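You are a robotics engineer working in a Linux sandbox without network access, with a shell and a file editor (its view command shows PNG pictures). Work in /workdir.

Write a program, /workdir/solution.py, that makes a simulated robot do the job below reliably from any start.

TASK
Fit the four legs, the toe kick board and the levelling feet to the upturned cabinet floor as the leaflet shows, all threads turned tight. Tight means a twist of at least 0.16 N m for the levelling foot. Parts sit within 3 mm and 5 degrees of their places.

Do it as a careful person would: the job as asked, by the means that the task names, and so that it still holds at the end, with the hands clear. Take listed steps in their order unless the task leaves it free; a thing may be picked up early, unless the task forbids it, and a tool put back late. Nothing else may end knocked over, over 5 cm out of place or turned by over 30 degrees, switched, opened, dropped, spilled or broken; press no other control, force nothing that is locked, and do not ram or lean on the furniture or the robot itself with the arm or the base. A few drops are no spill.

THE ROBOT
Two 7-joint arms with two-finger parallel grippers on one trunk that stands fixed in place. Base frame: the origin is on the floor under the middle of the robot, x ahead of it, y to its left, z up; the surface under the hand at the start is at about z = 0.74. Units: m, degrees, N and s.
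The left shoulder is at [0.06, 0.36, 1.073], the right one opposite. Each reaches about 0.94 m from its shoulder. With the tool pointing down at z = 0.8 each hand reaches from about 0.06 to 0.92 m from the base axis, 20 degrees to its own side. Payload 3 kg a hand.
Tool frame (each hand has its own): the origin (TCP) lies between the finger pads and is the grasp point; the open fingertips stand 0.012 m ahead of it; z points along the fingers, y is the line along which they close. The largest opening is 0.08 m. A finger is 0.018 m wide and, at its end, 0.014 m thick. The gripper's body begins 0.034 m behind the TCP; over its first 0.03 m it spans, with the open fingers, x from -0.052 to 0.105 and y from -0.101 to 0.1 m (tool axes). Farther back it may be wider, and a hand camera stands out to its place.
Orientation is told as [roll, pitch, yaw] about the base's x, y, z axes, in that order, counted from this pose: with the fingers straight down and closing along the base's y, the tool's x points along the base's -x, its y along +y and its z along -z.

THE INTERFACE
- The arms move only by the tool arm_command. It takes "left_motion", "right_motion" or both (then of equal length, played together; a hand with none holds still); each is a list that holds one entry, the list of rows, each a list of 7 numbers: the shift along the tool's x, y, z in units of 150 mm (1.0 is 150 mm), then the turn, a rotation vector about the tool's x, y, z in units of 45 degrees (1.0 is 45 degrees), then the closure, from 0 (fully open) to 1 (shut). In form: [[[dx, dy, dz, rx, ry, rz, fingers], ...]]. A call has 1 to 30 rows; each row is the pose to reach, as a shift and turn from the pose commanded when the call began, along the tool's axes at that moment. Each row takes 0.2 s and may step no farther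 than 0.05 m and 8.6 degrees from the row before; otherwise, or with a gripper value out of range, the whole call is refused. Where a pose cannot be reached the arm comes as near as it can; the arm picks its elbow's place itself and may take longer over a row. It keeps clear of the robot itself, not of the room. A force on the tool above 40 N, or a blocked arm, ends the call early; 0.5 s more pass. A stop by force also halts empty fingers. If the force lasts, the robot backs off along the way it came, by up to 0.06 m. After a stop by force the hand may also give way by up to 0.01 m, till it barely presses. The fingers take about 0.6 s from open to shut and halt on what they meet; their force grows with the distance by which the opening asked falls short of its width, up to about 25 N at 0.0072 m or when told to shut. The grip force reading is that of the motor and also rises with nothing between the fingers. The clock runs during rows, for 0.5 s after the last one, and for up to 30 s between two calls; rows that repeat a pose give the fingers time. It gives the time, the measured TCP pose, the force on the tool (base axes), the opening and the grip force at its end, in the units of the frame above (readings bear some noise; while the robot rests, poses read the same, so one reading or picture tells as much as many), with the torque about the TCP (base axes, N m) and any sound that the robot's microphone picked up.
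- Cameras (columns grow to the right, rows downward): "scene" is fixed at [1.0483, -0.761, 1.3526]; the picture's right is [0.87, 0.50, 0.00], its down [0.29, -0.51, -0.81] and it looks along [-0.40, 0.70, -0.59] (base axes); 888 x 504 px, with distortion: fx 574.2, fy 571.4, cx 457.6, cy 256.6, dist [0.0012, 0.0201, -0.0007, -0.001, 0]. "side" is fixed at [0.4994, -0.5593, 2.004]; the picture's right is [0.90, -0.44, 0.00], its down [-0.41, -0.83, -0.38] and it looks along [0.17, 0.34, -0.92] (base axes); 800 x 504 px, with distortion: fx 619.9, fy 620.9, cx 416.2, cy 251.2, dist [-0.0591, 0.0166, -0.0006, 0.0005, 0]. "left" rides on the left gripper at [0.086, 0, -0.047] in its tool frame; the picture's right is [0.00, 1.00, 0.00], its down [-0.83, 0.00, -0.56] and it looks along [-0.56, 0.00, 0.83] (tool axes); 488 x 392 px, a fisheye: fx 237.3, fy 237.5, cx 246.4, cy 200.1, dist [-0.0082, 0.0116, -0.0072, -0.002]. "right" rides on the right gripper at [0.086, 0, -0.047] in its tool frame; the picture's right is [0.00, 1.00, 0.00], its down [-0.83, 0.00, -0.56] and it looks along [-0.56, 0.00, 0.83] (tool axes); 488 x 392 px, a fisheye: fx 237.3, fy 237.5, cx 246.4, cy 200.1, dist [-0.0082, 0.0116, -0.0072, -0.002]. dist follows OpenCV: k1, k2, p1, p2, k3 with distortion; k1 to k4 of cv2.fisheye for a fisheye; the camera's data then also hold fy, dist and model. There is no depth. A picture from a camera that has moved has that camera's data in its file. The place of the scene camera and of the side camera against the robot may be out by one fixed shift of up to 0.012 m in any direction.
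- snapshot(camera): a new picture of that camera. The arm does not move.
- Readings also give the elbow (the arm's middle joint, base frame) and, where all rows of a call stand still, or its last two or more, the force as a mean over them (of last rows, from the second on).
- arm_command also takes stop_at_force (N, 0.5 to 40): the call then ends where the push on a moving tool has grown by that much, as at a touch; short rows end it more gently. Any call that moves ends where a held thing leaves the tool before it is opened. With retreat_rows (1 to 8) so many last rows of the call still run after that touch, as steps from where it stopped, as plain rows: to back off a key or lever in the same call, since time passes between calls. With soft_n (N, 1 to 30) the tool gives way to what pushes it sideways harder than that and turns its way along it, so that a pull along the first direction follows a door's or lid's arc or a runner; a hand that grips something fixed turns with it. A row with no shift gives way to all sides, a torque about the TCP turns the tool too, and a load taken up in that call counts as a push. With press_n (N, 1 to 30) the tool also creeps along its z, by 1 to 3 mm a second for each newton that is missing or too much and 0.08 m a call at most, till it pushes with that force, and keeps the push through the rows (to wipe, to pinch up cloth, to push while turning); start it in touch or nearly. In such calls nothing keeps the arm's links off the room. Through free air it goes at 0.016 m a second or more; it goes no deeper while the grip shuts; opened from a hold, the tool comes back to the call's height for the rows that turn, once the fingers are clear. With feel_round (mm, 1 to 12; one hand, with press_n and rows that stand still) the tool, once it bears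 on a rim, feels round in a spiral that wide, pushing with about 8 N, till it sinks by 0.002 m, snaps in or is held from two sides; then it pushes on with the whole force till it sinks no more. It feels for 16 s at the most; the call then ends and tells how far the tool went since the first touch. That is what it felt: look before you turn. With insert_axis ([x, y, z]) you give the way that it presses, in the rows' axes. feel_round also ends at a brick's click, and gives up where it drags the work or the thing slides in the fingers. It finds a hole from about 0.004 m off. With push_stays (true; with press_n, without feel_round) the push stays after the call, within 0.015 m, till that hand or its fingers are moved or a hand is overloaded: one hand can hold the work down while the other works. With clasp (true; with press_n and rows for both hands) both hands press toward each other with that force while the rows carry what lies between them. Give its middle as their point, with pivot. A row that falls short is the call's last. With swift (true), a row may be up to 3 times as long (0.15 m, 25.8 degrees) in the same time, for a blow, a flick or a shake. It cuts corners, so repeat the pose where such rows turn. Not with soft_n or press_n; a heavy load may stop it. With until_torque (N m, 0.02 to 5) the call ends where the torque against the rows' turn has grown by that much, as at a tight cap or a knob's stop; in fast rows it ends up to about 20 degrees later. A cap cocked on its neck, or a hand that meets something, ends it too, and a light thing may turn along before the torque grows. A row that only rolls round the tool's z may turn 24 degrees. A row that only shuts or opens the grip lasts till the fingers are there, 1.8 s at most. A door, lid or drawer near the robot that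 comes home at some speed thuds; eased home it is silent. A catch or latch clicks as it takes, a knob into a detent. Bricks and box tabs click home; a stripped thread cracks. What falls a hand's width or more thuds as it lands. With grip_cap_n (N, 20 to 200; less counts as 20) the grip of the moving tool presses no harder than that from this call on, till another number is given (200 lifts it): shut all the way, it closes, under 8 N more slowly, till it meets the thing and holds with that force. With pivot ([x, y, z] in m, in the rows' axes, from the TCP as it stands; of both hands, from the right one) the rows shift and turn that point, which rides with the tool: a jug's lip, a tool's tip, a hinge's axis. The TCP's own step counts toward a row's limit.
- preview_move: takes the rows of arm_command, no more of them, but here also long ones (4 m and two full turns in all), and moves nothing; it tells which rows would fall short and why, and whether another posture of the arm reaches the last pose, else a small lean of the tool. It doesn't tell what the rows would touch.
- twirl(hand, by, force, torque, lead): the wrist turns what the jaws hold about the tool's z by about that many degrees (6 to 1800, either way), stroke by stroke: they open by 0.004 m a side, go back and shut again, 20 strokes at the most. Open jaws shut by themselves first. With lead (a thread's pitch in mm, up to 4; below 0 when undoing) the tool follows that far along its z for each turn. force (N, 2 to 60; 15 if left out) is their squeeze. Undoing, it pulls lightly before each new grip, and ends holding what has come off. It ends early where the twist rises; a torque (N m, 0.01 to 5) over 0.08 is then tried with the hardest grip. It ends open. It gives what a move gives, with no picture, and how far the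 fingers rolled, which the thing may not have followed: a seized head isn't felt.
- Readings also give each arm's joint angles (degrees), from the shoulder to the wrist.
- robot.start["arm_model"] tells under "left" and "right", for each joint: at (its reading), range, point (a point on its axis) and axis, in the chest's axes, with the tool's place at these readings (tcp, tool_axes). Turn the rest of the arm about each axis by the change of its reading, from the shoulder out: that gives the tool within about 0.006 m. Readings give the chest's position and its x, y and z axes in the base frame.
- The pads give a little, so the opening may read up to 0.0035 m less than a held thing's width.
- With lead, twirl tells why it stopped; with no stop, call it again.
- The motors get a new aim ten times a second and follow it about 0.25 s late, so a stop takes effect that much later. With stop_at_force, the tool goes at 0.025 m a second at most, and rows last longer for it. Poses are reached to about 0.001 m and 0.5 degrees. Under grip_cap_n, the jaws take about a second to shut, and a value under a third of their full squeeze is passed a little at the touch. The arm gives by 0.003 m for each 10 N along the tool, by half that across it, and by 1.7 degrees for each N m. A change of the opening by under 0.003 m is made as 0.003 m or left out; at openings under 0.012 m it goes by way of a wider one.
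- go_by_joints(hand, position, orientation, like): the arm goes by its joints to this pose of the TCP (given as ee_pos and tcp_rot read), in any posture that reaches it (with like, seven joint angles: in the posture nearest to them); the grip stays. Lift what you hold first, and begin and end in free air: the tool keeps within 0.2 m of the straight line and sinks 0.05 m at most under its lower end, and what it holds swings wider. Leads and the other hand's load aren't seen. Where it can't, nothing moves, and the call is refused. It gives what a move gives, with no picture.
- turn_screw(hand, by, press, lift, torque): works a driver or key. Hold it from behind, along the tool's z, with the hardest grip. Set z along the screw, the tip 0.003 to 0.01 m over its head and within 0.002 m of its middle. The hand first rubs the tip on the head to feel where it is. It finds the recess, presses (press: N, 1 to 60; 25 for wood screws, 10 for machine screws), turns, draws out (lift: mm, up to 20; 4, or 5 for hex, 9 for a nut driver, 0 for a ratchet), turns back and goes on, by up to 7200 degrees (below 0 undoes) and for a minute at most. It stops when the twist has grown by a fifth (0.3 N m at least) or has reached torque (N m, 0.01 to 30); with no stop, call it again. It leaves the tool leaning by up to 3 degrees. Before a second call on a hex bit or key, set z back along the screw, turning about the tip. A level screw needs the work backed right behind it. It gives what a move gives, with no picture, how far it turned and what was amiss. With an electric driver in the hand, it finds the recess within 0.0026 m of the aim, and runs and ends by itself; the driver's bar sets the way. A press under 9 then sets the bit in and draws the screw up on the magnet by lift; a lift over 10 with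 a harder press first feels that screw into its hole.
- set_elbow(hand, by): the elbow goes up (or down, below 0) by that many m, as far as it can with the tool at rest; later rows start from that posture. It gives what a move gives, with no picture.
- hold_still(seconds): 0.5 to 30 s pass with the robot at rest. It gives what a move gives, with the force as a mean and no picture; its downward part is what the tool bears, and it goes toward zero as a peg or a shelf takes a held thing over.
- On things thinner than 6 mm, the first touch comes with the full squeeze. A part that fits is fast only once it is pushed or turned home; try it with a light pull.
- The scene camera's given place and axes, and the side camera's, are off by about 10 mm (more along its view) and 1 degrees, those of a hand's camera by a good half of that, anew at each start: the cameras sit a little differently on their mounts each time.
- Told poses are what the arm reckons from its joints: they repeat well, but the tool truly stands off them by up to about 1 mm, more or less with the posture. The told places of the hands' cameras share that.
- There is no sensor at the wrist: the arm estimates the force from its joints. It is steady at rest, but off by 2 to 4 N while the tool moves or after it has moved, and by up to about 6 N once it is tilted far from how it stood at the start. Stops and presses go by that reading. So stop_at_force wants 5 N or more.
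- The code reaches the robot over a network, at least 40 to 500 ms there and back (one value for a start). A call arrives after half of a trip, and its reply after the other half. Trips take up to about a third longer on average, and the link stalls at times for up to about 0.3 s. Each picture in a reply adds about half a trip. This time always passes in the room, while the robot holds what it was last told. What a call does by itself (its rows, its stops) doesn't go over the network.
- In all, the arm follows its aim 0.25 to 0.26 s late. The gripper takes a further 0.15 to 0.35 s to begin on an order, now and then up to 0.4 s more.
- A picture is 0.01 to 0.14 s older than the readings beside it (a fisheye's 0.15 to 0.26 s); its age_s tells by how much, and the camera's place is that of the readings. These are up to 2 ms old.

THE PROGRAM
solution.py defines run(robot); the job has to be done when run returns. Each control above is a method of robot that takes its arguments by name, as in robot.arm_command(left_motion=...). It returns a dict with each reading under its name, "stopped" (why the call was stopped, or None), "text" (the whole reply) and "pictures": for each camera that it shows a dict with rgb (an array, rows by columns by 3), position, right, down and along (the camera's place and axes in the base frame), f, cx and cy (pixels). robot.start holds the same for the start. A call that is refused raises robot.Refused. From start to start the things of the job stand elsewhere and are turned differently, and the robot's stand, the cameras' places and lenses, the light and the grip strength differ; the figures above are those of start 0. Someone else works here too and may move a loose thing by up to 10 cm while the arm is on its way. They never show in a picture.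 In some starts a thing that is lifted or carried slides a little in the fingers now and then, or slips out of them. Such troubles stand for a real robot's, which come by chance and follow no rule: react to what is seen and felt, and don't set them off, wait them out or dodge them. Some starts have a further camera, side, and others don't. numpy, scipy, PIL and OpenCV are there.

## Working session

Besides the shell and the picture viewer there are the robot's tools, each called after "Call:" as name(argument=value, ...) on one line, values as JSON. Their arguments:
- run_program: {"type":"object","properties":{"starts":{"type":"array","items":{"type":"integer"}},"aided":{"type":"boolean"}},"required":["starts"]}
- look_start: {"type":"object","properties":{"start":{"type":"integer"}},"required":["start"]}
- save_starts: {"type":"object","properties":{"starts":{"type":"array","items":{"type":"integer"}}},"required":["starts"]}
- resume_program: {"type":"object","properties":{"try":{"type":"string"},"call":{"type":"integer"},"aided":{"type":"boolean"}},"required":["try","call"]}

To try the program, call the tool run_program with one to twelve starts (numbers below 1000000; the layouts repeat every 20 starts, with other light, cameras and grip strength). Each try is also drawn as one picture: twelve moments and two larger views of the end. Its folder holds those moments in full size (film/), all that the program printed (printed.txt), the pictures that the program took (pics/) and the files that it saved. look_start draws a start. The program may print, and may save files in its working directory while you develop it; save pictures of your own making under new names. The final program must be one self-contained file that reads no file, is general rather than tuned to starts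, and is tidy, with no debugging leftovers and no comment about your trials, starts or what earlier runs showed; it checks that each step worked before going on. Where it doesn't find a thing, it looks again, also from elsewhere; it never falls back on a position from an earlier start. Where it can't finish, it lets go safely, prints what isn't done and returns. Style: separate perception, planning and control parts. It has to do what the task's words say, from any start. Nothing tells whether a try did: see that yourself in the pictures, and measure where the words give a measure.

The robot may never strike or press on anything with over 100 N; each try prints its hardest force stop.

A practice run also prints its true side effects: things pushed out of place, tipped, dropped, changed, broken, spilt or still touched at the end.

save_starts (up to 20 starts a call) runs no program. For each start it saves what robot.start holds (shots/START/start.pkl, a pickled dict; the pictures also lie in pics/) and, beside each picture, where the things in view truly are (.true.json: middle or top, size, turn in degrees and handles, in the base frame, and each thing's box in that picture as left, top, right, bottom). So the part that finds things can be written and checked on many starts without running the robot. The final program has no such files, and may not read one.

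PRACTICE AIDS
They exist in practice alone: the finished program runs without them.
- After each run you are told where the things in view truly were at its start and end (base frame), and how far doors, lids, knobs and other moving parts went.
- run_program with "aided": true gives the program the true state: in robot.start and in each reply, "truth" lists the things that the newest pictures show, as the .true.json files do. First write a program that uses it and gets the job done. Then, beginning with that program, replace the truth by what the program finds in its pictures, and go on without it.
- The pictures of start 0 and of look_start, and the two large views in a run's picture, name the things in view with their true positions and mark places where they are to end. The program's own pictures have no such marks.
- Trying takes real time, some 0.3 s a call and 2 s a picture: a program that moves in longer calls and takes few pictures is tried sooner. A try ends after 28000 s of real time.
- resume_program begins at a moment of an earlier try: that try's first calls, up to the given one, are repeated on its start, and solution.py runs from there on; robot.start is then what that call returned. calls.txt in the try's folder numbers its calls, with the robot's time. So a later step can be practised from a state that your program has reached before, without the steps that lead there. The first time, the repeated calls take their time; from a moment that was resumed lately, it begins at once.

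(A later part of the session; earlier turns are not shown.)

```bash
cd /workdir && cat src/p5_job.py
```

```text
# =============================================================================================
# The job
# =============================================================================================

TIGHTENING_TORQUE = 0.3
MOST_STEPS = 90
TWISTS = (0, 5, -5, 10, -10)  # degrees by which a spigot that jams is tried
SEARCH_SPOTS = [(0.72, -0.2), (0.72, 0.1), (0.72, -0.5), (0.72, 0.35), (0.88, -0.3), (0.88, 0.2), (0.7, -0.7)]


class CannotGoOn(Exception):
    """The job cannot be finished."""


class Job:
    """The leaflet's steps: the legs, the board, the feet."""

    def __init__(self, robot):
        self.arms = [Arm(robot, "right"), Arm(robot, "left")]
        self.scene = Scene()
        self.planner = Planner(self.scene, self.arms)
        self.working_place, self.tight, self.passed, self.redone = None, set(), set(), Counter()

    def do(self):
        """Takes one step after the other, each chosen from how things stand after the last."""
        for _ in range(MOST_STEPS):
            try:
                if not self.step():
                    return
            except Mishap as mishap:
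                print("Trying again:", mishap)
        raise CannotGoOn("too much went wrong")

    def step(self):
        """Does what is to be done next.  Returns False when there is nothing left."""
        scene = self.scene
        for arm in self.arms:
            self.free(arm)
        if self.working_place is None:
            self.survey()
        while scene.lost:
            self.find(min(scene.lost, key=scene.things.index))
        for kind, parts in scene.stages.items():
            if any(part.place is None for part in parts):
                self.move_one_of(scene.loose(kind))
                return True
        for kind, parts in scene.stages.items():
            slack = [part for part in parts if kind == "foot" and part not in self.tight]
            if (scene.loose(kind) or slack) and not self.planner.is_handy(self.working_place.pose()):
                self.draw_floor()
            elif scene.loose(kind):
                self.move_one_of(scene.loose(kind))
            elif slack:
                self.tighten(slack[0])
            elif not self.passed >= set(parts):
                self.inspect(parts)
            else:
                continue
            return True
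        return False

    def move_one_of(self, parts):
        move = self.first_possible(self.planner.next_moves(parts))
        self.passed -= {move.part, *parts}
        self.tight -= {move.part, *parts}
        if isinstance(move, Drag):
            self.drag(move)
        else:
            self.carry(move)

    def stand_clear(self):
        """Leaves both hands empty and away from the work."""
        for _ in range(3):
            try:
                for arm in self.arms:
                    self.free(arm)
                self.make_way()
                return
            except Mishap as mishap:
                print("While drawing back:", mishap)

    def left_to_do(self):
        """In words, what has not been done."""
        parts = [part for stage in self.scene.stages.values() for part in stage if part not in self.passed]
        return ", ".join(f"{count} x {kind}" for kind, count in Counter(part.kind for part in parts).items())

    # ---- Getting about

    def travel(self, arm, goal):
        """Takes an arm to a pose over whatever is in the way, the other arm being out of its way."""
        self.make_way(arm)
        self.pass_over(arm, goal)

    def pass_over(self, arm, goal):
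        obstacles = Obstacles(self.scene.known(arm.load))
        if not obstacles.admit(arm.reach, goal, arm.opening):
            raise Mishap(f"there is no room where the {arm.name} hand was to go")
        crossing = route(arm.reach, arm.pose, goal, arm.opening, obstacles, arm.load)
        arm.follow([(crossing[:1], NEAR_STEP), (crossing, FREE_STEP), ([goal], NEAR_STEP)])

    def make_way(self, arm=None):
        for other in self.arms:
            if other is not arm and distance(other.pose, other.reach.rest) > 0.02:
                self.pass_over(other, other.reach.rest)

    def nearest_arm(self, position):
        return max(self.arms, key=lambda arm: arm.reach.spare(tool_at([*position[:2], 0.9])))

    def first_possible(self, moves):
        """The first of some moves whose poses the arm says that it reaches."""
        for move in moves:
            arm = move.arm
            self.make_way(arm)
            stops = [arm.pose, raised(move.start, HOVER), move.start, raised(move.end, HOVER), move.end]
            if arm.can_follow([pose for a, b in zip(stops, stops[1:]) for pose in arm.reach.between(a, b, 6)[1:]]):
                return move
            self.planner.failed_tools.append(move.start)
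        raise CannotGoOn("a part lies where no hand can take it")

    # ---- Looking

    def look(self, arm):
        self.scene.views.append(arm.look())
        return self.scene.views[-1]

    def look_around(self, spot, arm=None):
        arm, views = arm or self.nearest_arm(spot), []
        arm.aim_opening(FULL_OPENING)
        for pose in arm.reach.vantages(spot):
            self.travel(arm, pose)
            views.append(self.look(arm))
        return views

    def survey(self):
        """Finds out how each camera sits on its hand, and where everything is."""
        scene = self.scene
        views = [view for arm in self.arms for view in self.calibrate(arm)]
        for thing in (scene.rack, scene.board):
            scene.search(views, thing)
            thing.lose()
        views = self.find(scene.rack)
        scene.take_stock(views, scene.legs)
        scene.take_stock(views, scene.feet)
        views = self.find(scene.board)
        if not scene.search(views, scene.holder, [standing("holder", scene.board.pose)]):
            self.find(scene.holder)
        scene.note_place(scene.board)
        self.working_place = self.planner.working_place()
        if self.working_place is None:
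            raise CannotGoOn("there is no room for the cabinet floor within reach")

    def calibrate(self, arm):
        floor = self.scene.floor
        for spot in ([] if floor.pose is None else [floor.pose[:2, 3]]) + SEARCH_SPOTS:
            views = self.look_around(spot, arm)
            if self.scene.search(views, floor, camera=arm.camera):
                return views
        raise CannotGoOn("the cabinet floor is not to be seen")

    def find(self, thing):
        """Looks for a thing where it was last, then all over the table.  Returns the views that show it."""
        scene, spots = self.scene, list(SEARCH_SPOTS)
        guesses = [place.pose() for place in scene.free_places(thing.kind)]
        if thing.pose is not None:
            last = thing.pose[:2, 3]
            spots = [last] + sorted(spots, key=lambda spot: np.linalg.norm(spot - last))
            guesses.append(thing.pose)
        for spot in spots:
            views = self.look_around(spot)
            for other in (scene.floor, scene.rack):
                if other in scene.known(thing):
                    scene.refit(views, other, CLEARLY_SEEN)
            if not scene.search(views, thing, guesses):
                continue
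            if np.linalg.norm(thing.pose[:2, 3] - spot) > 0.08:
                views = self.look_around(thing.pose[:2, 3])
                if not scene.search(views, thing, [thing.pose]):
                    thing.lose()
                    continue
            scene.note_place(thing)
            return views
        raise CannotGoOn(f"a {thing.kind} is not to be found")

    def confirm(self, view, thing):
        """Corrects the poses of a thing and of what it sits on.  What isn't there counts as lost."""
        for checked in dict.fromkeys([thing.root, thing]):
            if self.scene.is_missing(view, checked):
                checked.lose()
                raise Mishap(f"the {checked.kind} is not where it was")

    def inspect(self, parts):
        """Looks at some parts from several sides.  What doesn't sit true is to be done again."""
        scene = self.scene
        views = self.look_around(scene.floor.pose[:2, 3])
        if not scene.refit(views, scene.floor):
            scene.floor.lose()
            return
        for part in parts:
            if not scene.refit(views, part):
                part.lose()
            elif scene.misfit(part) < 0.7 + 0.15 * self.redone[part]:
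                self.passed.add(part)
            else:
                self.redone[part] += 1
                self.tight.discard(part)
                if part.kind != "foot":
                    part.place = None

    # ---- Taking and letting go

    def grasp(self, move):
        """Hovers over a thing, looks where it is now, goes down around it and shuts the fingers."""
        arm, part, approach = move.arm, move.part, move.grasp.approach
        arm.aim_opening(move.grasp.opening)
        self.travel(arm, raised(part.pose @ approach, HOVER))
        for _ in range(3):
            before = part.pose
            self.confirm(self.look(arm), part)
            goal = part.pose @ approach
            arm.go(raised(goal, HOVER))
            if distance(before, part.pose) < 0.005:
                break
        arm.at_work = True
        there = arm.feel_toward([goal], 10) or arm.feel_toward([goal], 12) or distance(arm.pose, goal) < 0.006
        if not (there and arm.shut()):
            self.planner.failed_tools.append(goal)
            part.lose()
            raise Mishap(f"the fingers did not get round the {part.kind}")

    def let_go(self, arm):
        """Opens the fingers and draws back."""
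        arm.release(min(arm.opening + FINGER_ROOM, FULL_OPENING))
        arm.go(raised(arm.pose, HOVER))
        arm.at_work = False

    def free(self, arm):
        """After a mishap: gets rid of what a hand still holds in the best way that works, and draws back."""
        for way in (self.put_back, self.put_aside, self.set_down):
            try:
                if arm.load:
                    way(arm)
            except Mishap as mishap:
                print("Trying another way:", mishap)
        if arm.at_work:
            self.let_go(arm)

    def put_back(self, arm):
        self.check_hold(arm, self.look(arm))
        self.put(self.planner.moves(arm.load, self.scene.free(self.scene.stands[arm.load.kind])))

    def put_aside(self, arm):
        self.put(self.planner.moves(arm.load, self.planner.places_aside(arm.load)))

    def set_down(self, arm, height=TABLE_Z + FINGERTIP):
        """Lowers a held part till it rests on something or the tool is at a height, and lets go."""
        arm.load.lose()
        goal = raised(arm.pose, height - arm.pose[2, 3])
        if not arm.feel_toward([goal], 8):
            arm.feel_toward([goal], 6)
        self.let_go(arm)

    # ---- The floor

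    def draw_floor(self):
        """Draws the floor to where the hands can work straight down at all four sockets."""
        floor = self.scene.floor
        move = self.first_possible(self.planner.moves(floor, [self.working_place], grasps=floor_grasps(self.scene)))
        arm = move.arm
        self.grasp(move)
        hold = invert(floor.pose) @ arm.pose
        arm.feel_toward([pose @ hold for pose in spaced([floor.pose, move.place.pose()], 0.01)], 25)
        self.scene.move(floor, arm.pose @ invert(hold))
        self.let_go(arm)
        self.confirm(self.look(arm), floor)

    # ---- Carrying a part to its place

    def carry(self, move):
        arm, part = move.arm, move.part
        self.grasp(move)
        astray = part.place is None
        depth = 0.02 if astray else part.place.depth
        square = move.grasp.approach is move.grasp.hold
        arm.take(part, invert(part.pose) @ arm.pose if square else move.grasp.hold)
        arm.go(raised(arm.pose, depth + 0.015), SLOW_STEP)
        if not move.place.base:
            self.lay_down(move)
            return
        view = self.look(arm)
        if part.kind == "board" and astray:
            self.scene.refit_way_up(view, part)
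        self.check_hold(arm, view, spigot=True)
        self.put(itertools.chain(self.planner.moves(part, [move.place]), self.planner.next_moves([part])))

    def put(self, moves):
        """Puts down a held part by the first of some moves."""
        move = next(moves, None)
        if move is None:
            raise Mishap("there is no way to put the part down as it is held")
        try:
            (self.insert if move.place.base else self.lay_down)(move)
        except Mishap:
            if move.arm.load:
                self.planner.failed_tools.append(move.end)
            raise

    def lay_down(self, move):
        goal = move.place.pose(move.yaw) @ move.arm.hold
        self.travel(move.arm, raised(goal, 0.035))
        self.set_down(move.arm, goal[2, 3] - 0.001)

    def drag(self, drag):
        """Draws a part out of a corner with the fingertips pressed on top of it."""
        arm = drag.arm
        arm.aim_opening(CRADLE_OPENING)
        self.travel(arm, raised(drag.start, 0.03))
        self.planner.failed_tools.append(drag.start)
        drag.part.lose()
        arm.at_work = True
        arm.feel_toward([raised(drag.start, -0.005)], 8)
        arm.press_toward(shift(drag.end[:3, 3] - drag.start[:3, 3]) @ arm.pose, 7)
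        arm.go(raised(arm.pose, HOVER))
        arm.at_work = False

    def check_hold(self, arm, view, spigot=False):
        """Sees how the part lies in the fingers now."""
        part = arm.load
        if not self.scene.refit_held(view, part):
            arm.wait(0.5)
            raise Mishap(f"the {part.kind} does not lie in the fingers as it should")
        if spigot and part.kind == "leg":
            self.scene.refit_spigot([view], part)
        arm.hold = invert(part.pose) @ arm.pose

    def insert(self, move):
        """Lines a held part up over its place by sight, pushes it home and lets go."""
        arm, part, place = move.arm, move.part, move.place

        def above(height, twist=0, veers=0):
            return raised(place.pose(move.yaw + twist), height) @ np.linalg.matrix_power(place.veer, veers) @ arm.hold

        def line_up(height):
            view = self.look(arm)
            self.check_hold(arm, view)
            self.confirm(view, place.base.root)
            if place.base.place:
                self.scene.refit([view], place.base, CLEARLY_SEEN)
            arm.go(above(height))

        def height():
            return part.pose[2, 3] - place.pose()[2, 3]

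        def push(goal):
            return arm.feel_toward([goal], 10) or arm.feel_toward([goal], 14)

        self.travel(arm, above(place.depth + 0.03))
        line_up(place.depth + 0.006)
        for attempt in range(4):
            line_up(place.depth + 0.003)
            for twist in TWISTS if part.kind == "leg" else TWISTS[:1]:
                if twist:
                    arm.go(above(height() + 0.003, twist), SLOW_STEP)
                push(above(0.007, twist))
                if height() < 0.009:
                    break
            if attempt and height() > place.depth - 0.003:
                arm.feel_for_hole(12)
            if height() < place.depth - 0.003:
                push(above(0.007, twist, 1 + attempt // 2))
                push(above(-0.002, twist, 1 + attempt // 2))
            self.check_hold(arm, self.look(arm))
            if height() < 0.0012 + 0.001 * attempt:
                break
            arm.go(above(place.depth + 0.006), SLOW_STEP)
        else:
            place.base.root.lose()
            raise Mishap(f"the {part.kind} would not go in")
        if part.kind == "board":
            arm.feel_toward([above(height() + 0.001)], 10)
        part.place = place
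        self.let_go(arm)
        self.confirm(self.look(arm), part)

    # ---- Tightening

    def tighten(self, foot):
        """Turns a foot till the twist rises, with the hand on the axis of the leg's socket."""
        arm = self.nearest_arm(foot.pose[:3, 3])

        def on_top():
            seat = self.scene.true_seat(foot)
            top = raised(seat, max(foot.pose[2, 3] - seat[2, 3], 0) + FOOT_THICKNESS)[:3, 3]
            return tool_at(top, arm.reach.heading(top))

        arm.aim_opening(2 * FOOT_RADIUS + FINGER_ROOM)
        self.travel(arm, raised(on_top(), 0.04))
        self.confirm(self.look(arm), foot)
        goal = on_top()
        arm.go(raised(goal, 0.02))
        arm.at_work = True
        if not (arm.feel_toward([goal], 10) or arm.feel_toward([goal], 12)):
            raise Mishap("the fingers did not get round the foot")
        for _ in range(3):
            if arm.twirl(720, TIGHTENING_TORQUE):
                self.tight.add(foot)
                break
        foot.pose = raised(foot.pose, self.scene.true_seat(foot)[2, 3] - foot.pose[2, 3])
        arm.go(raised(arm.pose, 0.04))
        arm.at_work = False
        self.confirm(self.look(arm), foot)


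def run(robot):
    job = Job(robot)
    try:
        job.do()
    except CannotGoOn as reason:
        print(f"Not done, since {reason}: {job.left_to_do()}")
    job.stand_clear()
```

```bash
cd /workdir && sed -n 108,150p src/p3_planning.py; sed -n 1,330p src/p2_perception.py
```

```text
def route(reach, start, goal, opening, obstacles, load=None):
    """Waypoints from above a start to above a goal, no higher than it takes to pass over everything."""
    def passable(tool):
        if not obstacles.admit(reach, tool, opening, 0.012):
            return False
        if load is None:
            return True
        hanging = raised(tool @ invert(start) @ load.pose, -0.015)
        return (obstacles.gap(load.solids, hanging, 0.012) >= 0.012
                and transform(hanging, SURFACES[load.kind])[:, 2].min() > TABLE_Z + 0.012)

    crossing = reach.between(start, goal)
    for height in np.arange(min(start[2, 3], goal[2, 3]), 1.05, 0.01):
        crossing[:, 2, 3] = np.maximum(crossing[:, 2, 3], height)
        if all(map(passable, crossing[::2])):
            break
    return list(crossing)


# ---- Grasps, as tool poses in the frame of the part

# The approach is where the fingers shut; the hold is where the tool then is against the part.
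Grasp = namedtuple("Grasp", "approach hold opening cost")
TILTS = [*range(-40, 41, 5), *range(-140, -45, 10), *range(50, 141, 10)]
FINGER_ROOM = 0.024


def round_grasps(point, width, backs, cost=0.0, headings=range(0, 360, 15), tilts=TILTS):
    """Grasps across a round body from all sides; backs tells what it costs to stay back by so much."""
    return [Grasp(pose, pose, min(width + FINGER_ROOM, FULL_OPENING), cost + extra)
            for heading in headings for tilt in tilts for tool in [tool_at(point, heading, tilt)]
            for back, extra in backs.items() for pose in [tool @ shift(0, 0, -back)]]


def plate_grasps():
    """Grasps on the board's long edges.  Taken askew, the plate turns flat to the pads as they shut."""
    grasps = []
    for over, x, heading, tilt, askew in itertools.product((0, 180), (0, -0.025, 0.025, -0.05, 0.05), (0, 180),
                                                           (0, -15, -30), range(-54, 55, 9)):
        hold = turn(Y, over) @ tool_at((x, 0, BOARD_HEIGHT / 2 - 0.022 - 0.00015 * tilt), heading, tilt)
        approach = hold @ shift(0, 0, -0.004 * bool(askew)) @ turn(X, askew)


# =============================================================================================
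# Perception
# =============================================================================================

# Colours against the table top's, as logarithms: brightness, red over blue, green over both.
# Each has its usual value and the range of its brightness from shade to gloss.
Colour = namedtuple("Colour", "usual darkest brightest")
COLOURS = {
    "table": Colour((0.0, 0.0, 0.0), -0.7, 0.3),
    "wood": Colour((0.35, 0.22, -0.09), -0.3, 0.95),
    "oak": Colour((0.3, 0.47, -0.065), -0.5, 0.6),
    "grey": Colour((0.0, -0.01, -0.10), -0.4, 0.35),
    "black": Colour((-0.75, 0.02, -0.10), -2.0, -0.2),
    "hollow": Colour((-1.3, 0.02, -0.10), -3.0, -0.6),
    "hole": Colour((-0.9, 0.4, -0.07), -2.5, -0.4),
    "gripper": Colour((0.7, 0.0, -0.10), 0.5, 1.2),
}
COLOUR_NAMES = list(COLOURS)
USUAL_COLOURS = np.array([colour.usual for colour in COLOURS.values()])
COLOUR_AXES = np.array([[1 / 3, 1 / 3, 1 / 3], [1, 0, -1], [-0.5, 1, -0.5]])
COLOUR_WEIGHTS = np.array([1.0, 1.6, 3.5])
USUAL_LEVELS = np.exp(USUAL_COLOURS @ np.linalg.inv(COLOUR_AXES).T)
BRIGHTNESS_RANGES = np.array([colour[1:] for colour in COLOURS.values()])
TABLE, BLACK, GRIPPER = map(COLOUR_NAMES.index, ("table", "black", "gripper"))


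def told_pose(picture):
    pose = shift(picture["position"])
    pose[:3, :3] = Rotation.from_matrix(
        np.column_stack([picture["right"], picture["down"], picture["along"]])).as_matrix()
    return pose


class HandCamera:
    """A fisheye camera on a gripper.  Its pose is how it is found to sit against its told mount."""

    def __init__(self, picture, tool):
        self.focal = np.array([picture["f"], picture["fy"]])
        self.centre = np.array([picture["cx"], picture["cy"]])
        self.distortion = np.asarray(picture["dist"], float)
        self.mount, self.pose = invert(tool) @ told_pose(picture), np.eye(4)
        rows, columns = picture["rgb"].shape[:2]
        self.pixel_rays = self._rays(np.dstack(np.meshgrid(np.arange(columns), np.arange(rows))))
        rim = cv2.blur(picture["rgb"].max(axis=2), (5, 5)) <= 6
        rim &= angle_between(self.pixel_rays, Z) > 45
        self.field = cv2.erode(np.uint8(~rim), np.ones((13, 13), np.uint8), borderValue=0) > 0

    def _bend(self, angle):
        return angle * np.polyval([*self.distortion[::-1], 1], angle ** 2)

    def _rays(self, pixels):
        flat = (pixels - self.centre) / self.focal
        angles = np.linspace(0, 1.35, 200)
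        angle = np.interp(np.linalg.norm(flat, axis=-1), self._bend(angles), angles)[..., None]
        return np.concatenate([unit(flat) * np.sin(angle), np.cos(angle)], axis=-1)

    def project(self, points):
        angle = np.arctan2(np.linalg.norm(points[..., :2], axis=-1), points[..., 2])
        bent = self._bend(np.minimum(angle, 1.35))[..., None]
        return unit(points[..., :2]) * bent * self.focal + self.centre


class View:
    """One picture of a hand camera, its colours set against the table top's."""

    def __init__(self, camera, picture, opening):
        self.camera, self.opening = camera, opening
        self.told_tool = told_pose(picture) @ invert(camera.mount)
        self.gripper = Thing("gripper", self.told_tool, finger_solids(opening) + HAND_SOLIDS[:2])
        rgb = picture["rgb"].astype(np.float32) + 4
        smooth = np.log(cv2.GaussianBlur(rgb, (0, 0), 1.2))
        table = self._table_colour(smooth)
        self.tones = np.float32((smooth - table) @ COLOUR_AXES.T)
        greenness = np.clip(-self.tones[..., 2] / USUAL_COLOURS[BLACK, 2] + 1, 0, 1)
        self.layers = np.float32(np.dstack([cv2.GaussianBlur(rgb, (0, 0), 0.6) / np.exp(table), greenness]))

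    def _table_colour(self, log_rgb):
        """The table top is the greenest of the large surfaces under the camera."""
        downward = self.camera.pixel_rays @ self.pose[2, :3] < -0.45
        pixels = log_rgb[self.camera.field & downward]
        green = pixels @ COLOUR_AXES[2]
        return np.median(pixels[green > np.percentile(green, 95) - 0.04], axis=0)

    @property
    def pose(self):
        return self.gripper.pose @ self.camera.mount @ self.camera.pose

    def project(self, points):
        return self.camera.project(transform(invert(self.pose), points))

    def sample(self, image, pixels):
        """An image's values at these pixels; 0 outside the camera's field."""
        rows, columns = image.shape[:2]
        u = np.clip(np.rint(pixels[..., 0]).astype(int), 0, columns - 1)
        v = np.clip(np.rint(pixels[..., 1]).astype(int), 0, rows - 1)
        return image[v, u] * self.camera.field[v, u]

    def likeness(self, name):
        """For each pixel, from 0 to 1, how well it has this colour."""
        usual, darkest, brightest = COLOURS[name]
        light = self.tones[..., 0]
        off = np.maximum(np.maximum(darkest - light, light - brightest), 0) / 0.12
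        grain = 1 + np.maximum(-light - 0.4, 0)
        hue, table_hue = (np.sum(((self.tones[..., 1:] - centre) / (0.09, 0.04)) ** 2, axis=-1) / grain ** 2
                          for centre in (usual[1:], 0))
        return np.exp(-0.5 * (off ** 2 + hue + 2 * np.maximum(hue - table_hue, 0)))

    def expected(self, things):
        """For each pixel, the colour and the depth that it would have if the things were as believed."""
        rays = self.camera.pixel_rays[::2, ::2]
        colours, _, depth = cast(things + [self.gripper], self.pose[:3, 3],
                                 rays.reshape(-1, 3) @ self.pose[:3, :3].T)
        size = self.tones.shape[1::-1]
        return [cv2.resize(np.float32(image).reshape(rays.shape[:2]), size, interpolation=cv2.INTER_NEAREST)
                for image in (colours, depth)]


# ---- What a camera would see

def entry_depths(solid, origin, rays):
    """How far along each ray a solid is entered (all in its thing's frame); inf for a miss."""
    start = origin - solid.centre
    rays = np.where(np.abs(rays) < 1e-9, 1e-9, rays)
    a, b = (-solid.half - start) / rays, (solid.half - start) / rays
    near, far = np.minimum(a, b).max(axis=1), np.maximum(a, b).min(axis=1)
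    if solid.round:
        square = np.sum(rays[:, :2] ** 2, axis=1)
        middle = -(rays[:, :2] @ start[:2]) / square
        chord = middle ** 2 - (start[:2] @ start[:2] - solid.half[0] ** 2) / square
        root = np.sqrt(np.maximum(chord, 0))
        near = np.maximum(near, middle - root)
        far = np.where(chord > 0, np.minimum(far, middle + root), -np.inf)
    return np.where((near < far) & (near > 0), near, np.inf)


def cast(things, origin, rays):
    """The colour that each ray meets first, the index of the thing (-1: the table) and its depth."""
    depth = np.full(len(rays), 10.0)
    colours, owners = np.full(len(rays), TABLE), np.full(len(rays), -1)
    for index, thing in enumerate(things):
        start, local = transform(invert(thing.pose), origin), rays @ thing.pose[:3, :3]
        for solid in thing.solids:
            offset = solid.centre - start
            near = np.flatnonzero(offset @ offset - (local @ offset) ** 2 <= solid.half @ solid.half)
            if len(near):
                entry = entry_depths(solid, start, local[near])
                first = entry < depth[near]
                depth[near[first]] = entry[first]
                colours[near[first]], owners[near[first]] = COLOUR_NAMES.index(solid.colour), index
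    return colours, owners, depth


def outline(solid, eye, spacing):
    """Points of a solid's outline as seen from an eye, with tangents and outward directions."""
    eye = eye - solid.centre
    pieces = []

    def line(middle, axis, outward):
        count = max(2, int(2 * solid.half[axis] / spacing))
        along = np.eye(3)[axis]
        steps = ((np.arange(count) + 0.5) / count * 2 - 1) * solid.half[axis]
        pieces.append((middle + np.outer(steps, along), np.tile(along, (count, 1)), np.tile(outward, (count, 1))))

    if solid.round:
        radius = solid.half[0]
        angles = np.linspace(0, 2 * np.pi, max(12, int(2 * np.pi * radius / spacing)), endpoint=False)
        normals = np.column_stack([np.cos(angles), np.sin(angles), 0 * angles])
        for end in (-1, 1):
            rim = normals[(normals @ eye > radius) != (end * eye[2] > solid.half[2])]
            pieces.append((rim * radius + end * solid.half[2] * Z, rim[:, [1, 0, 2]] * (-1, 1, 0), rim + end * Z))
        reach = np.hypot(eye[0], eye[1])
        if reach > radius and solid.half[2] > 0.001:
            for side in (-1, 1):
                angle = np.arctan2(eye[1], eye[0]) + side * np.arccos(radius / reach)
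                normal = np.array([np.cos(angle), np.sin(angle), 0])
                line(normal * radius, 2, normal)
    else:
        for axis, one, other in itertools.product(range(3), (-1, 1), (-1, 1)):
            i, j = (axis + 1) % 3, (axis + 2) % 3
            if solid.half[axis] > 0.001 and (one * eye[i] > solid.half[i]) != (other * eye[j] > solid.half[j]):
                outward = np.eye(3)[i] * one + np.eye(3)[j] * other
                line(outward * solid.half, axis, outward)
    if not pieces:
        return np.zeros((3, 0, 3))
    points, tangents, outwards = (np.vstack(part) for part in zip(*pieces))
    return np.array([points + solid.centre, tangents, outwards])


Edges = namedtuple("Edges", "points pixels normals inside outside")
FAINT = 0.5
PAD_BORDER = (0.0088, 0.0093, -0.0052)


def visible_edges(view, thing, scene):
    """The points of a thing's outline that should show in a view as a step in colour."""
    eye = view.pose[:3, 3]
    local_eye = transform(invert(thing.pose), eye)
    outlines = [outline(solid, local_eye, 0.018 * np.linalg.norm(local_eye - solid.centre))
                for solid in thing.solids]
    own = np.concatenate([np.full(part.shape[1], COLOUR_NAMES.index(solid.colour))
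                          for solid, part in zip(thing.solids, outlines)])
    points, tangents, outwards = np.concatenate(outlines, axis=1) @ thing.pose[:3, :3].T
    points = points + thing.pose[:3, 3]
    rays = unit(points - eye)
    across = unit(np.cross(rays, tangents))
    across *= np.sign(np.sum(across * outwards, axis=1, keepdims=True))
    things = [thing] + [other for other in scene if other is not thing] + [view.gripper]
    probes = [rays + step * across for step in (-0.005, 0.006, 0.016)]
    colours, owners, _ = cast(things, eye, unit(np.vstack(probes)))
    inside, outside, beyond = colours.reshape(3, -1)
    keep = ((owners[:len(points)] == 0) & (inside == own) & (outside != inside) & (outside == beyond)
            & (outside != GRIPPER) & view.sample(view.camera.field, view.project(points)))
    return edges_in_view(view, points[keep], tangents[keep], across[keep], inside[keep], outside[keep])


def pad_edges(view):
    """The borders between the dark pads and the light fingers: marks that ride with the tool."""
    parts = []
    for side, step in itertools.product((-1, 1), np.linspace(-0.0055, 0.0055, 12)):
        border = side * (view.opening / 2 + PAD_BORDER[1])
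        parts += [((PAD_BORDER[0], border, step), Z, side * Y), ((step, border, PAD_BORDER[2]), X, side * Y)]
    points, tangents, across = np.array(parts).transpose(1, 0, 2) @ view.gripper.pose[:3, :3].T
    return edges_in_view(view, points + view.gripper.pose[:3, 3], tangents, across,
                         np.full(len(parts), BLACK), np.full(len(parts), GRIPPER))


def edges_in_view(view, points, tangents, across, inside, outside):
    pixels = view.project(points)
    normals = unit(view.project(points + 1e-4 * tangents) - pixels)[:, ::-1] * (1, -1)
    normals *= np.sign(np.sum(normals * (view.project(points + 1e-4 * across) - pixels), axis=1, keepdims=True))
    return Edges(points, pixels, normals, inside, outside)


def measure_edges(view, edges, window):
    """How many pixels outward of each expected edge the real one lies, and whether it shows."""
    steps = np.arange(-window - 2, window + 2.1, 0.5)
    pixels = edges.pixels[:, None] + steps[:, None] * edges.normals[:, None]
    along = edges.normals[:, None, ::-1] * (1, -1)
    layers = np.mean([cv2.remap(view.layers, np.float32(pixels + aside * along), None, cv2.INTER_LINEAR,
                                borderMode=cv2.BORDER_REPLICATE) for aside in (-1.3, 0, 1.3)], axis=0)
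    levels, greenness = layers[..., :3], layers[..., 3]

    def as_lit(colours, samples):
        light = np.clip(np.log(samples).mean(axis=(1, 2)), *BRIGHTNESS_RANGES[colours].T)
        return USUAL_LEVELS[colours] * np.exp(light - USUAL_COLOURS[colours, 0])[:, None], light

    # Where the table is expected, something unknown may show instead.
    metric = COLOUR_AXES * COLOUR_WEIGHTS[:, None]
    (inside, light), (outside, _) = as_lit(edges.inside, levels[:, :3]), as_lit(edges.outside, levels[:, -3:])
    seen, backdrop = levels[:, -3:].mean(axis=1), edges.outside == TABLE
    distinct = backdrop & (np.linalg.norm(np.log(seen / inside) @ metric.T, axis=1) > 0.3)
    outside[distinct] = seen[distinct]
    middle = (inside + outside) / 2
    step = (outside - inside) / middle @ metric.T
    contrast = np.maximum(np.linalg.norm(step, axis=1, keepdims=True), 0.1)
    profile = np.einsum("nsc,nc->ns", levels / middle[:, None] @ metric.T, step / contrast)

    # A colourless thing that is about as light as the table shows by its lack of green alone.
    faint = (backdrop & (USUAL_COLOURS[edges.inside, 1] < 0.1) & (greenness[:, -3:].mean(axis=1) > 0.6)
             & (np.log(seen).mean(axis=1) - light < FAINT))
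    profile[faint], contrast[faint] = 0.6 * greenness[faint], 0.6

    slope, steps = profile[:, 5:] - profile[:, :-5], steps[2:-3] + 0.25
    peaks = (slope[:, 1:-1] >= slope[:, :-2]) & (slope[:, 1:-1] > slope[:, 2:])
    merit = np.minimum(slope[:, 1:-1], 0.8 * contrast) * np.exp(-0.4 * (steps[1:-1] / window) ** 2) * peaks
    best, rows = merit.argmax(axis=1) + 1, np.arange(len(slope))
    before, peak, after = (slope[rows, best + k] for k in (-1, 0, 1))
    offset = steps[best] + 0.25 * (after - before) / np.maximum(2 * peak - before - after, 1e-6)
    return offset, peaks[rows, best - 1] & (peak > np.minimum(0.2, 0.36 * contrast[:, 0]))


# ---- Fitting poses to outlines

# How many pixels from an expected edge the real one is looked for, round by round.
WINDOWS, WIDE_WINDOWS, CLOSE_WINDOWS = (9, 5, 3, 2, 2), (14, 14, 10, 6, 4, 3, 2, 2), (9, 5, 3, 3)


def slide(direction, metres):
    """A freedom of a pose, as a twist as large as it is likely to be: a shift ..."""
    return np.concatenate([np.asarray(direction) * metres, np.zeros(3)])


def swing(axis, point, degrees):
    """... or a turn about an axis through a point."""
    spin = np.asarray(axis) * np.radians(degrees)
    return np.concatenate([np.cross(point, spin), spin])


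def freedoms(pose, metres, degrees):
    """Shifts along and turns about a pose's own axes, each as large as given."""
    axes = pose[:3, :3].T
    return ([slide(axis, size) for axis, size in zip(axes, metres) if size]
            + [swing(axis, pose[:3, 3], size) for axis, size in zip(axes, degrees) if size])


def standing(kind, pose):
    """The pose of a thing that stands flat on the table under another pose."""
    return upright([*pose[:2, 3], STANDING_HEIGHT[kind]], yaw_of(pose))


def leeway(thing):
    """How a thing that nobody holds may differ from its believed pose."""
    if thing.kind in STANDING_HEIGHT:
        return freedoms(thing.pose, (0.005, 0.005, 0.0005), (0.1, 0.1, 2))
    if thing.place and thing.place.base:
        return freedoms(thing.pose, (0.002, 0.002, 0.001), (1.5, 1.5, 1))
    return freedoms(upright(thing.pose[:3, 3]), (0.003, 0.003, 0.0005), (0.7, 0.7, 4))


def play_in_fingers(tool):
    """How a held thing may differ from its believed pose."""
    return freedoms(tool, (0.002, 0.0007, 0.003), (0.3, 2.5, 0.3))


def moved(pose, twists, amounts):
    """A pose after so much of each twist."""
    twist = amounts @ np.asarray(twists)
    position = pose[:3, 3]
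    result = turn(twist[3:], np.degrees(np.linalg.norm(twist[3:]))) @ pose
    result[:3, 3] = position + twist[:3] + np.cross(twist[3:], position)
    return result


def edge_motion(view, edges, twists):
    """By how many pixels each edge moves outward for each twist."""
    twists = np.asarray(twists)
    velocity = twists[None, :, :3] + np.cross(twists[None, :, 3:], edges.points[:, None])
    motion = view.project(edges.points[:, None] + 0.01 * velocity) - edges.pixels[:, None]
```

```bash
cd /workdir && sed -n 330,700p src/p2_perception.py
```

```text
    motion = view.project(edges.points[:, None] + 0.01 * velocity) - edges.pixels[:, None]
    return np.einsum("nkc,nc->nk", motion, edges.normals) / 0.01


def fit(views, scene, thing, twists, windows, camera=None):
    """Moves a thing by its twists till its outline lies on the edges in the views.

    If a camera is given, the way it sits on its hand is fitted too, and with it how far the tool
    truly stood off its told poses.  Returns the share of the expected edges that were found in place.
    """
    def mount_twists(pose):
        return freedoms(pose, [0.005] * 3, [0.5] * 3)

    free = {thing: twists}
    if camera:
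        camera.pose, free[camera] = np.eye(4), mount_twists(np.eye(4))
        for view in views:
            view.gripper.pose, free[view.gripper] = view.told_tool, freedoms(view.told_tool, [0.0005] * 3, [0.02] * 3)
    ends = np.cumsum([0] + [len(twists) for twists in free.values()])
    slots = {mover: slice(*ends[k:k + 2]) for k, mover in enumerate(free)}
    priors, amounts = {mover: mover.pose for mover in free}, np.zeros(ends[-1])
    for window in windows:
        slopes, offsets, hits = [np.zeros((0, len(amounts)))], [np.zeros(0)], []
        for view, on_tool in itertools.product(views, (False, True) if camera and window <= 10 else (False,)):
            edges = pad_edges(view) if on_tool else visible_edges(view, thing, scene)
            if not len(edges.points):
                continue
            offset, shown = measure_edges(view, edges, window)
            slope = np.zeros((len(offset), len(amounts)))
            if camera:
                slope[:, slots[camera]] = -edge_motion(view, edges, mount_twists(view.pose))
            if not on_tool:
                slope[:, slots[thing]] = edge_motion(view, edges, twists)
                hits.extend(shown & (np.abs(offset) < 0.65 * window))
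                if camera:
                    slope[:, slots[view.gripper]] = -edge_motion(view, edges, free[view.gripper])
            slopes.append(slope[shown])
            offsets.append(offset[shown])
        slope, offset, change = np.vstack(slopes), np.concatenate(offsets), np.zeros(len(amounts))
        for scale in np.geomspace(window, 0.3 * window, 5):
            weights = 1 / (1 + ((offset - slope @ change) / scale) ** 2) ** 2 / (0.5 * window) ** 2
            change = np.linalg.solve(slope.T * weights @ slope + np.eye(len(amounts)),
                                     slope.T * weights @ offset - amounts)
        amounts += change
        for mover in free:
            mover.pose = moved(priors[mover], free[mover], amounts[slots[mover]])
    return sum(hits) / (len(hits) + 3)


# ---- Searching for a thing

SEARCH_CORNER, SEARCH_SIZE, CELL = np.array([0.45, -0.95, TABLE_Z]), np.array([0.5, 1.5]), 0.005


def table_points(step):
    """A grid of points in the plane of the table top."""
    cells = np.indices(np.rint(SEARCH_SIZE / step).astype(int)).transpose(1, 2, 0)
    return SEARCH_CORNER + np.dstack([step * (cells + 0.5), np.zeros(cells.shape[:2])])


def value_under(table_map, points):
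    """What a map of the table holds under each of some points; nothing beyond its edges."""
    cells = np.clip((points - SEARCH_CORNER)[..., :2] / CELL + 1, 0, np.array(table_map.shape) + 1).astype(int)
    return np.pad(table_map, 1)[cells[..., 0], cells[..., 1]]


class Evidence:
    """What a view says for (1) and against (-1) something of some colour that is not yet known.

    It says nothing (0) where a known thing or the room beyond the table may account for the colour.
    """

    def __init__(self, view, known, name, area=None):
        self.view, self.image = view, np.minimum(4 * view.likeness(name) - 1, 1)
        colours, self.depth = view.expected(known)
        if area is not None:
            eye, rays = view.pose[:3, 3], view.camera.pixel_rays @ view.pose[:3, :3].T
            over_table = value_under(area, eye + rays * (TABLE_Z - eye[2]) / np.minimum(rays[..., 2:], -1e-6))
            doubtful = (colours == COLOUR_NAMES.index(name)) | ((colours == TABLE) & ~over_table)
            self.image[(cv2.dilate(np.uint8(doubtful), np.ones((5, 5))) > 0) & (self.image > 0)] = 0

    def at(self, points):
        pixels = self.view.project(points)
        seen = np.linalg.norm(points - self.view.pose[:3, 3], axis=-1) < self.view.sample(self.depth, pixels)
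        return seen * self.view.sample(self.image, pixels)


def likely_poses(thing, views, known, area, count):
    """Poses in which a thing's body covers most of what has its colour and little else, the best first."""
    random, body = np.random.default_rng(len(views)), thing.solids[0]
    tumbles = thing.kind not in STANDING_HEIGHT
    evidence = [Evidence(view, known, body.colour, area) for view in views]
    cores = [solid._replace(half=solid.half - 0.0015) for solid in thing.solids if solid.colour == body.colour]
    probes = random.permutation(surface_points(cores, 0.004))[:70]

    def merit(turns, positions):
        points, total = probes @ turns.as_matrix().transpose(0, 2, 1) + positions[:, None], 0
        for shown in evidence:
            facing = np.abs(turns.inv().apply(unit(shown.view.pose[:3, 3] - positions)))
            if body.round:
                facing[:, :2] = np.hypot(facing[:, :1], facing[:, 1:2]) / 2
            values = shown.at(points)
            total = total + facing @ (1 / body.half) * (values + np.minimum(values, 0)).mean(axis=1)
        lowest = points[..., 2].min(axis=1) - TABLE_Z
        return total * body.half.min() - 50 * (np.maximum(-lowest, 0) + np.maximum(lowest - 0.035, 0) / 10)

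    space = (table_points(CELL)[area][:, None] + np.outer(np.arange(0.008, 0.13, 0.008), Z)).reshape(-1, 3)
    odds = np.maximum(sum(values + np.minimum(values, 0) for values in (shown.at(space) for shown in evidence)), 0)
    odds, seeds = odds ** 2 + 1e-9, 12000
    turns = Rotation.from_euler("xz", random.uniform(0, 360, (seeds, 2)) * (tumbles, 1), degrees=True)
    positions = random.choice(space, seeds, p=odds / odds.sum()) - turns.apply(random.choice(probes, seeds))
    if not tumbles:
        positions[:, 2] = STANDING_HEIGHT[thing.kind]
    lever = np.sqrt(np.sum(probes ** 2, axis=1, keepdims=True) - probes ** 2).max(axis=0)
    chains, tries = 60, 16
    best = np.argsort(-merit(turns, positions))[:chains]
    for size in np.geomspace(0.025, 0.002, 20):
        noise = random.normal(0, size / 2, (chains, tries, 6)) * (1, 1, tumbles, tumbles, tumbles, 1)
        noise[:, 0] = 0
        noise, parents = noise.reshape(-1, 6), np.repeat(best, tries)
        turns = turns[parents] * Rotation.from_rotvec(noise[:, 3:] / lever * 1.5)
        positions = positions[parents] + noise[:, :3]
        merits = merit(turns, positions)
        best = merits.reshape(chains, tries).argmax(axis=1) + tries * np.arange(chains)
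    poses, on_body = [], probes[signed_distance(body, probes) < 0]
    for index in best[np.argsort(-merits[best])]:
        pose = shift(positions[index])
        pose[:3, :3] = turns[int(index)].as_matrix()
        if all(signed_distance(body, transform(invert(other) @ pose, on_body)).max() > 0.01 + lever.max() / 10
               for other in poses):
            poses.append(pose)
    return poses[:count]


def could_rest(thing, others):
    """Whether a thing touches something that could bear it, and its body lies in no other's."""
    bodies = [Thing(other.kind, other.pose, other.solids[:1]) for other in others]
    return (gap_to(others, transform(thing.pose, SURFACES[thing.kind])) < HOLDER_SEAT + 0.004
            and gap_to(bodies, transform(thing.pose, surface_points(thing.solids[:1], 0.008))) > -0.005)


def best_fit(thing, poses, views, known, camera=None):
    """Fits a thing from each of some poses and leaves it at the best.  Returns how well that shows."""
    def attempt(pose):
        thing.pose = pose
        twists = leeway(thing) if thing.kind in STANDING_HEIGHT else freedoms(pose, [0.005] * 3, [6] * 3)
        return fit(views, known, thing, twists, WIDE_WINDOWS, camera) * could_rest(thing, known)
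    return attempt(poses[0] if len(poses) == 1 else max(poses, key=attempt))


def turned_over(thing, pose):
    """The other poses in which a thing's body takes up the same space."""
    body = thing.solids[0]
    axes = {"leg": [Y], "foot": [Y], "board": [X, Y, Z], "rack": [Z], "floor": [Z], "holder": []}[thing.kind]
    return [pose @ shift(body.centre) @ turn(axis, 180) @ shift(-body.centre) for axis in axes]


# ---- What is believed about the things on the table

SEEN, FOUND, CLEARLY_SEEN = 0.5, 0.62, 0.8  # shares of the expected edges that show
FEW_EDGES = 20
SPIN_DOUBT = 6  # degrees by which one picture may be wrong about the turn of a spigot
QUARTER_TURNS, ANY_TURN = range(0, 360, 90), range(0, 360, 30)


class Scene:
    """The things on the table, kept up to date from the views."""

    def __init__(self):
        self.floor, self.rack, self.holder, self.board = map(Thing, ("floor", "rack", "holder", "board"))
        self.legs = [Thing("leg") for _ in SOCKETS]
        self.feet = [Thing("foot") for _ in SOCKETS]
        self.things = [self.floor, self.rack, self.holder, self.board] + self.legs + self.feet
        self.stages = {"leg": self.legs, "board": [self.board], "foot": self.feet}
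        self.stands = {
            "leg": [Place(self.rack, shift(x, y, 0), QUARTER_TURNS, SPIGOT_LENGTH) for x, y in RACK_HOLES if y > 0],
            "foot": [Place(self.rack, shift(x, y, 0), ANY_TURN, STUD_LENGTH) for x, y in RACK_HOLES if y < 0],
            "board": [Place(self.holder, shift(0, 0, HOLDER_SEAT + BOARD_HEIGHT / 2), (0, 180),
                            HOLDER_HEIGHT - HOLDER_SEAT)]}
        self.goals = {
            "leg": [Place(self.floor, shift(x, y, SOCKET_HEIGHT), QUARTER_TURNS, SPIGOT_LENGTH) for x, y in SOCKETS],
            "foot": [Place(leg, shift(0, 0, LEG_HEIGHT + THREAD_LENGTH), ANY_TURN, STUD_LENGTH - THREAD_LENGTH)
                     for leg in self.legs],
            "board": [Place(self.floor, shift(0, SOCKETS[0][1] + RING_OFFSET, BOARD_HEIGHT / 2), (0,),
                            SOCKET_HEIGHT + LEG_HEIGHT - BOARD_HEIGHT / 2 - RING_Z[0], BOARD_VEER)]}
        self.views = deque(maxlen=16)
        self.area = np.zeros(table_points(CELL).shape[:2], np.uint8)

    @property
    def lost(self):
        return [thing for thing in self.things if thing.lost]

    def known(self, *but):
        return [thing for thing in self.things if not thing.lost and thing not in but]

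    def free(self, places):
        """Those of the places that are empty and can be used."""
        return [place for place in places if all(thing.place is not place for thing in self.things)
                and not place.base.lost and (place.base.kind != "leg" or place.base.root is self.floor)]

    def free_places(self, kind):
        return self.free(self.goals.get(kind, []) + self.stands.get(kind, []))

    def loose(self, kind):
        """The parts of a kind that are not in the work."""
        return [part for part in self.stages[kind] if part.place not in self.goals[kind]]

    def open_goals(self, kind):
        """The free places in the work for a kind of part, once the parts that come before it are in."""
        earlier = itertools.takewhile(lambda other: other != kind, self.stages)
        return [] if any(map(self.loose, earlier)) else self.free(self.goals[kind])

    def removable(self):
        """The parts in the work that no other part keeps there."""
        fitted = [part for kind, parts in self.stages.items() for part in parts if part.place in self.goals[kind]]
        ringed = [leg for leg in self.legs if self.board in fitted and leg.place in self.goals["leg"][:2]]
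        kept = ringed + [self.board] * any(map(self.riders, ringed))
        return [part for part in fitted if part not in kept and not self.riders(part)]

    def riders(self, base):
        """All that sits on a thing, and on that."""
        direct = [thing for thing in self.known() if thing.place and thing.place.base is base]
        return direct + [rider for thing in direct for rider in self.riders(thing)]

    def move(self, thing, pose):
        """Notes a new pose for a thing; what sits on it goes along."""
        for rider in self.riders(thing):
            rider.pose = pose @ invert(thing.pose) @ rider.pose
        thing.pose, thing.lost = pose, False

    def true_seat(self, part):
        """The pose that a part has in its place in the finished work, but for its turn about its axis."""
        if part.kind == "foot":
            return raised(self.true_seat(part.place.base), LEG_HEIGHT)
        return part.place.pose()

    def misfit(self, part):
        """How far a part sits off its place, as a share of what is allowed.

        Sockets and rings leave hardly any play sideways: what goes wrong shows as height or tilt.
        """
        off = part.pose[:3, 3] - self.true_seat(part)[:3, 3]
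        return max(np.hypot(off[0], off[1]) / 0.006, off[2] / 0.0025, tilt_of(part.pose) / 5)

    def refit(self, views, thing, least=SEEN):
        """Corrects the pose of a thing that is about as believed.  Returns whether it showed."""
        trial = thing.at(standing(thing.kind, thing.pose) if thing.kind in STANDING_HEIGHT else thing.pose, thing.place)
        shown = fit(views, self.known(thing), trial, leeway(trial), WINDOWS) >= least
        if shown:
            self.move(thing, trial.pose)
        return shown

    def is_missing(self, view, thing):
        """Whether a thing should show in a view and neither it nor a part on it does.  Corrects what shows."""
        if self.refit([view], thing) or len(visible_edges(view, thing, self.known(thing)).points) < FEW_EDGES:
            return False
        return not any(self.refit([view], rider, CLEARLY_SEEN) for rider in self.riders(thing))

    def refit_held(self, view, part):
        """Finds how a part lies in the fingers, where it may have slid.  Returns whether it showed."""
        tool, known = view.gripper.pose, self.known(part)

        def attempt(pose, freedom=1.0, windows=CLOSE_WINDOWS):
            trial = part.at(pose)
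            twists = play_in_fingers(tool)
            if part.kind == "leg":
                twists.append(swing(pose[:3, 2], pose[:3, 3], 4))
            return fit([view], known, trial, freedom * np.array(twists), windows), trial.pose

        unmoved = attempt(part.pose, 0.05, CLOSE_WINDOWS[-2:])
        results = [(unmoved[0] + 0.15, unmoved[1]), attempt(part.pose)]
        if max(quality for quality, _ in results) < CLEARLY_SEEN:
            results += [attempt(shift(0, 0, -slid) @ tool @ turn(Y, tipped) @ invert(tool) @ part.pose)
                        for slid in np.arange(0, 0.04, 0.004) for tipped in (0, -10, 10)]
        quality, pose = max(results, key=lambda result: result[0])
        if quality >= SEEN:
            part.pose = pose
        return quality >= SEEN

    def refit_way_up(self, view, board):
        """Finds which way up the held board is: its rings sit a little off its middle."""
        trials = [board.at(board.pose @ turn(Y, over)) for over in (0, 180)]
        twists = play_in_fingers(view.gripper.pose)
        kept, turned = (fit([view], self.known(board), trial, twists, CLOSE_WINDOWS + (2, 2)) for trial in trials)
        if turned > kept + 0.04:
            board.pose = trials[1].pose

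    def refit_spigot(self, views, leg):
        """Finds which way the square spigot of a leg is turned."""
        known = self.known(leg) + [Thing("leg", leg.pose, leg.solids[:1])]

        def attempt(spin):
            trial = Thing("leg", leg.pose @ turn(Z, spin), leg.solids[1:2])
            twists = [swing(leg.pose[:3, 2], leg.pose[:3, 3], 8)] + freedoms(leg.pose, [0.0003] * 3, [0] * 3)
            return fit(views, known, trial, twists, WINDOWS[1:]), rotation_between(leg.pose, trial.pose)[2]

        quality, spin = max(map(attempt, range(-45, 45, 10)))
        if quality >= SEEN:
            leg.pose = leg.pose @ turn(Z, spin if abs(spin) > SPIN_DOUBT else spin / 3)

    def solids_on(self, thing):
        """The solids of the parts on a thing, in its frame.  A rack that is yet to be seen counts as full."""
        parts = [(rider.kind, invert(thing.pose) @ rider.pose) for rider in self.riders(thing)]
        if thing is self.rack and self.legs[0].pose is None:
            parts = [(kind, place.offset) for kind in ("leg", "foot") for place in self.stands[kind]]
        return [solid._replace(centre=transform(pose, solid.centre)) for kind, pose in parts for solid in SHAPES[kind]]

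    def search(self, views, thing, guesses=(), camera=None):
        """Searches the whole table for a thing.  Returns whether it was found."""
        known = self.known(thing, *self.riders(thing))
        trial = Thing(thing.kind, None, thing.solids + self.solids_on(thing))
        poses = likely_poses(trial, views, known, self.table_area(), 4)
        poses += [other for pose in poses for other in turned_over(thing, pose)]
        if best_fit(trial, poses + list(guesses), views, known, camera) < FOUND:
            return False
        if thing is self.floor:
            facing = -90 if thing.pose is None else yaw_of(thing.pose)
            if abs(wrap(yaw_of(trial.pose) - facing)) > 90:
                trial.pose = trial.pose @ turn(Z, 180)
        self.move(thing, trial.pose)
        if thing.kind == "leg":
            self.refit_spigot(views, thing)
        return True

    def take_stock(self, views, parts):
        """Notes which of the parts stand in their stands."""
        for part, place in zip(parts, self.stands[parts[0].kind]):
            part.pose, part.place, part.lost = place.pose(), place, False
        for part in parts:
            if not self.refit(views, part):
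                part.lose()

    def note_place(self, part):
        """Notes which place a part sits in, if any."""
        for place in self.free_places(part.kind):
            for yaw in place.yaws:
                seat = place.pose(yaw)
                askew = (np.linalg.norm(rotation_between(seat, part.pose)) if part.kind == "board"
                         else angle_between(seat[:3, 2], part.pose[:3, 2]))
                off = transform(invert(seat), part.pose[:3, 3])
                sunk = THREAD_LENGTH if place.base.kind == "leg" else 0
                if np.hypot(off[0], off[1]) < 0.004 and -sunk - 0.004 < off[2] < 0.004 and askew < 6:
                    part.pose, part.place = raised(seat, np.clip(off[2], -sunk, 0)), place
                    return

    def bareness(self, views):
        """For each cell of the table, how much some views speak for (above 0) or against a bare top."""
        values = np.array([Evidence(view, self.known(), "table").at(table_points(CELL)) for view in views])
        return (values + np.minimum(values, 0)).sum(axis=0)

    def table_area(self):
        """Which cells of the grid belong to the table top, as far as it has been seen."""
        bare = cv2.erode(np.uint8(self.bareness(self.views) > 0.9), np.ones((5, 5)))
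        if bare.any():
            self.area = cv2.fillConvexPoly(self.area, cv2.convexHull(cv2.findNonZero(bare | self.area)), 1)
        return cv2.dilate(self.area, np.ones((3, 3))) > 0

    def is_over_table(self, points):
        """Whether points lie well inside the edges of the table top."""
        return value_under(cv2.erode(self.area, np.ones((11, 11)), borderValue=0), points).all()

    def room_for(self, part):
        """For each cell of the table, how far it is from the edge and from any other thing, known or not."""
        strange = cv2.morphologyEx(np.uint8(self.bareness(list(self.views)[-4:]) < -3), cv2.MORPH_OPEN, np.ones((5, 5)))
        free = np.uint8(self.area > strange)
        for thing in self.known(part):
            cells = (transform(thing.pose, SURFACES[thing.kind]) - SEARCH_CORNER)[:, 1::-1] / CELL
            cv2.fillConvexPoly(free, cv2.convexHull(np.int32(cells)), 0)
        return CELL * cv2.distanceTransform(np.pad(free, 1), cv2.DIST_L2, 3)[1:-1, 1:-1]
```

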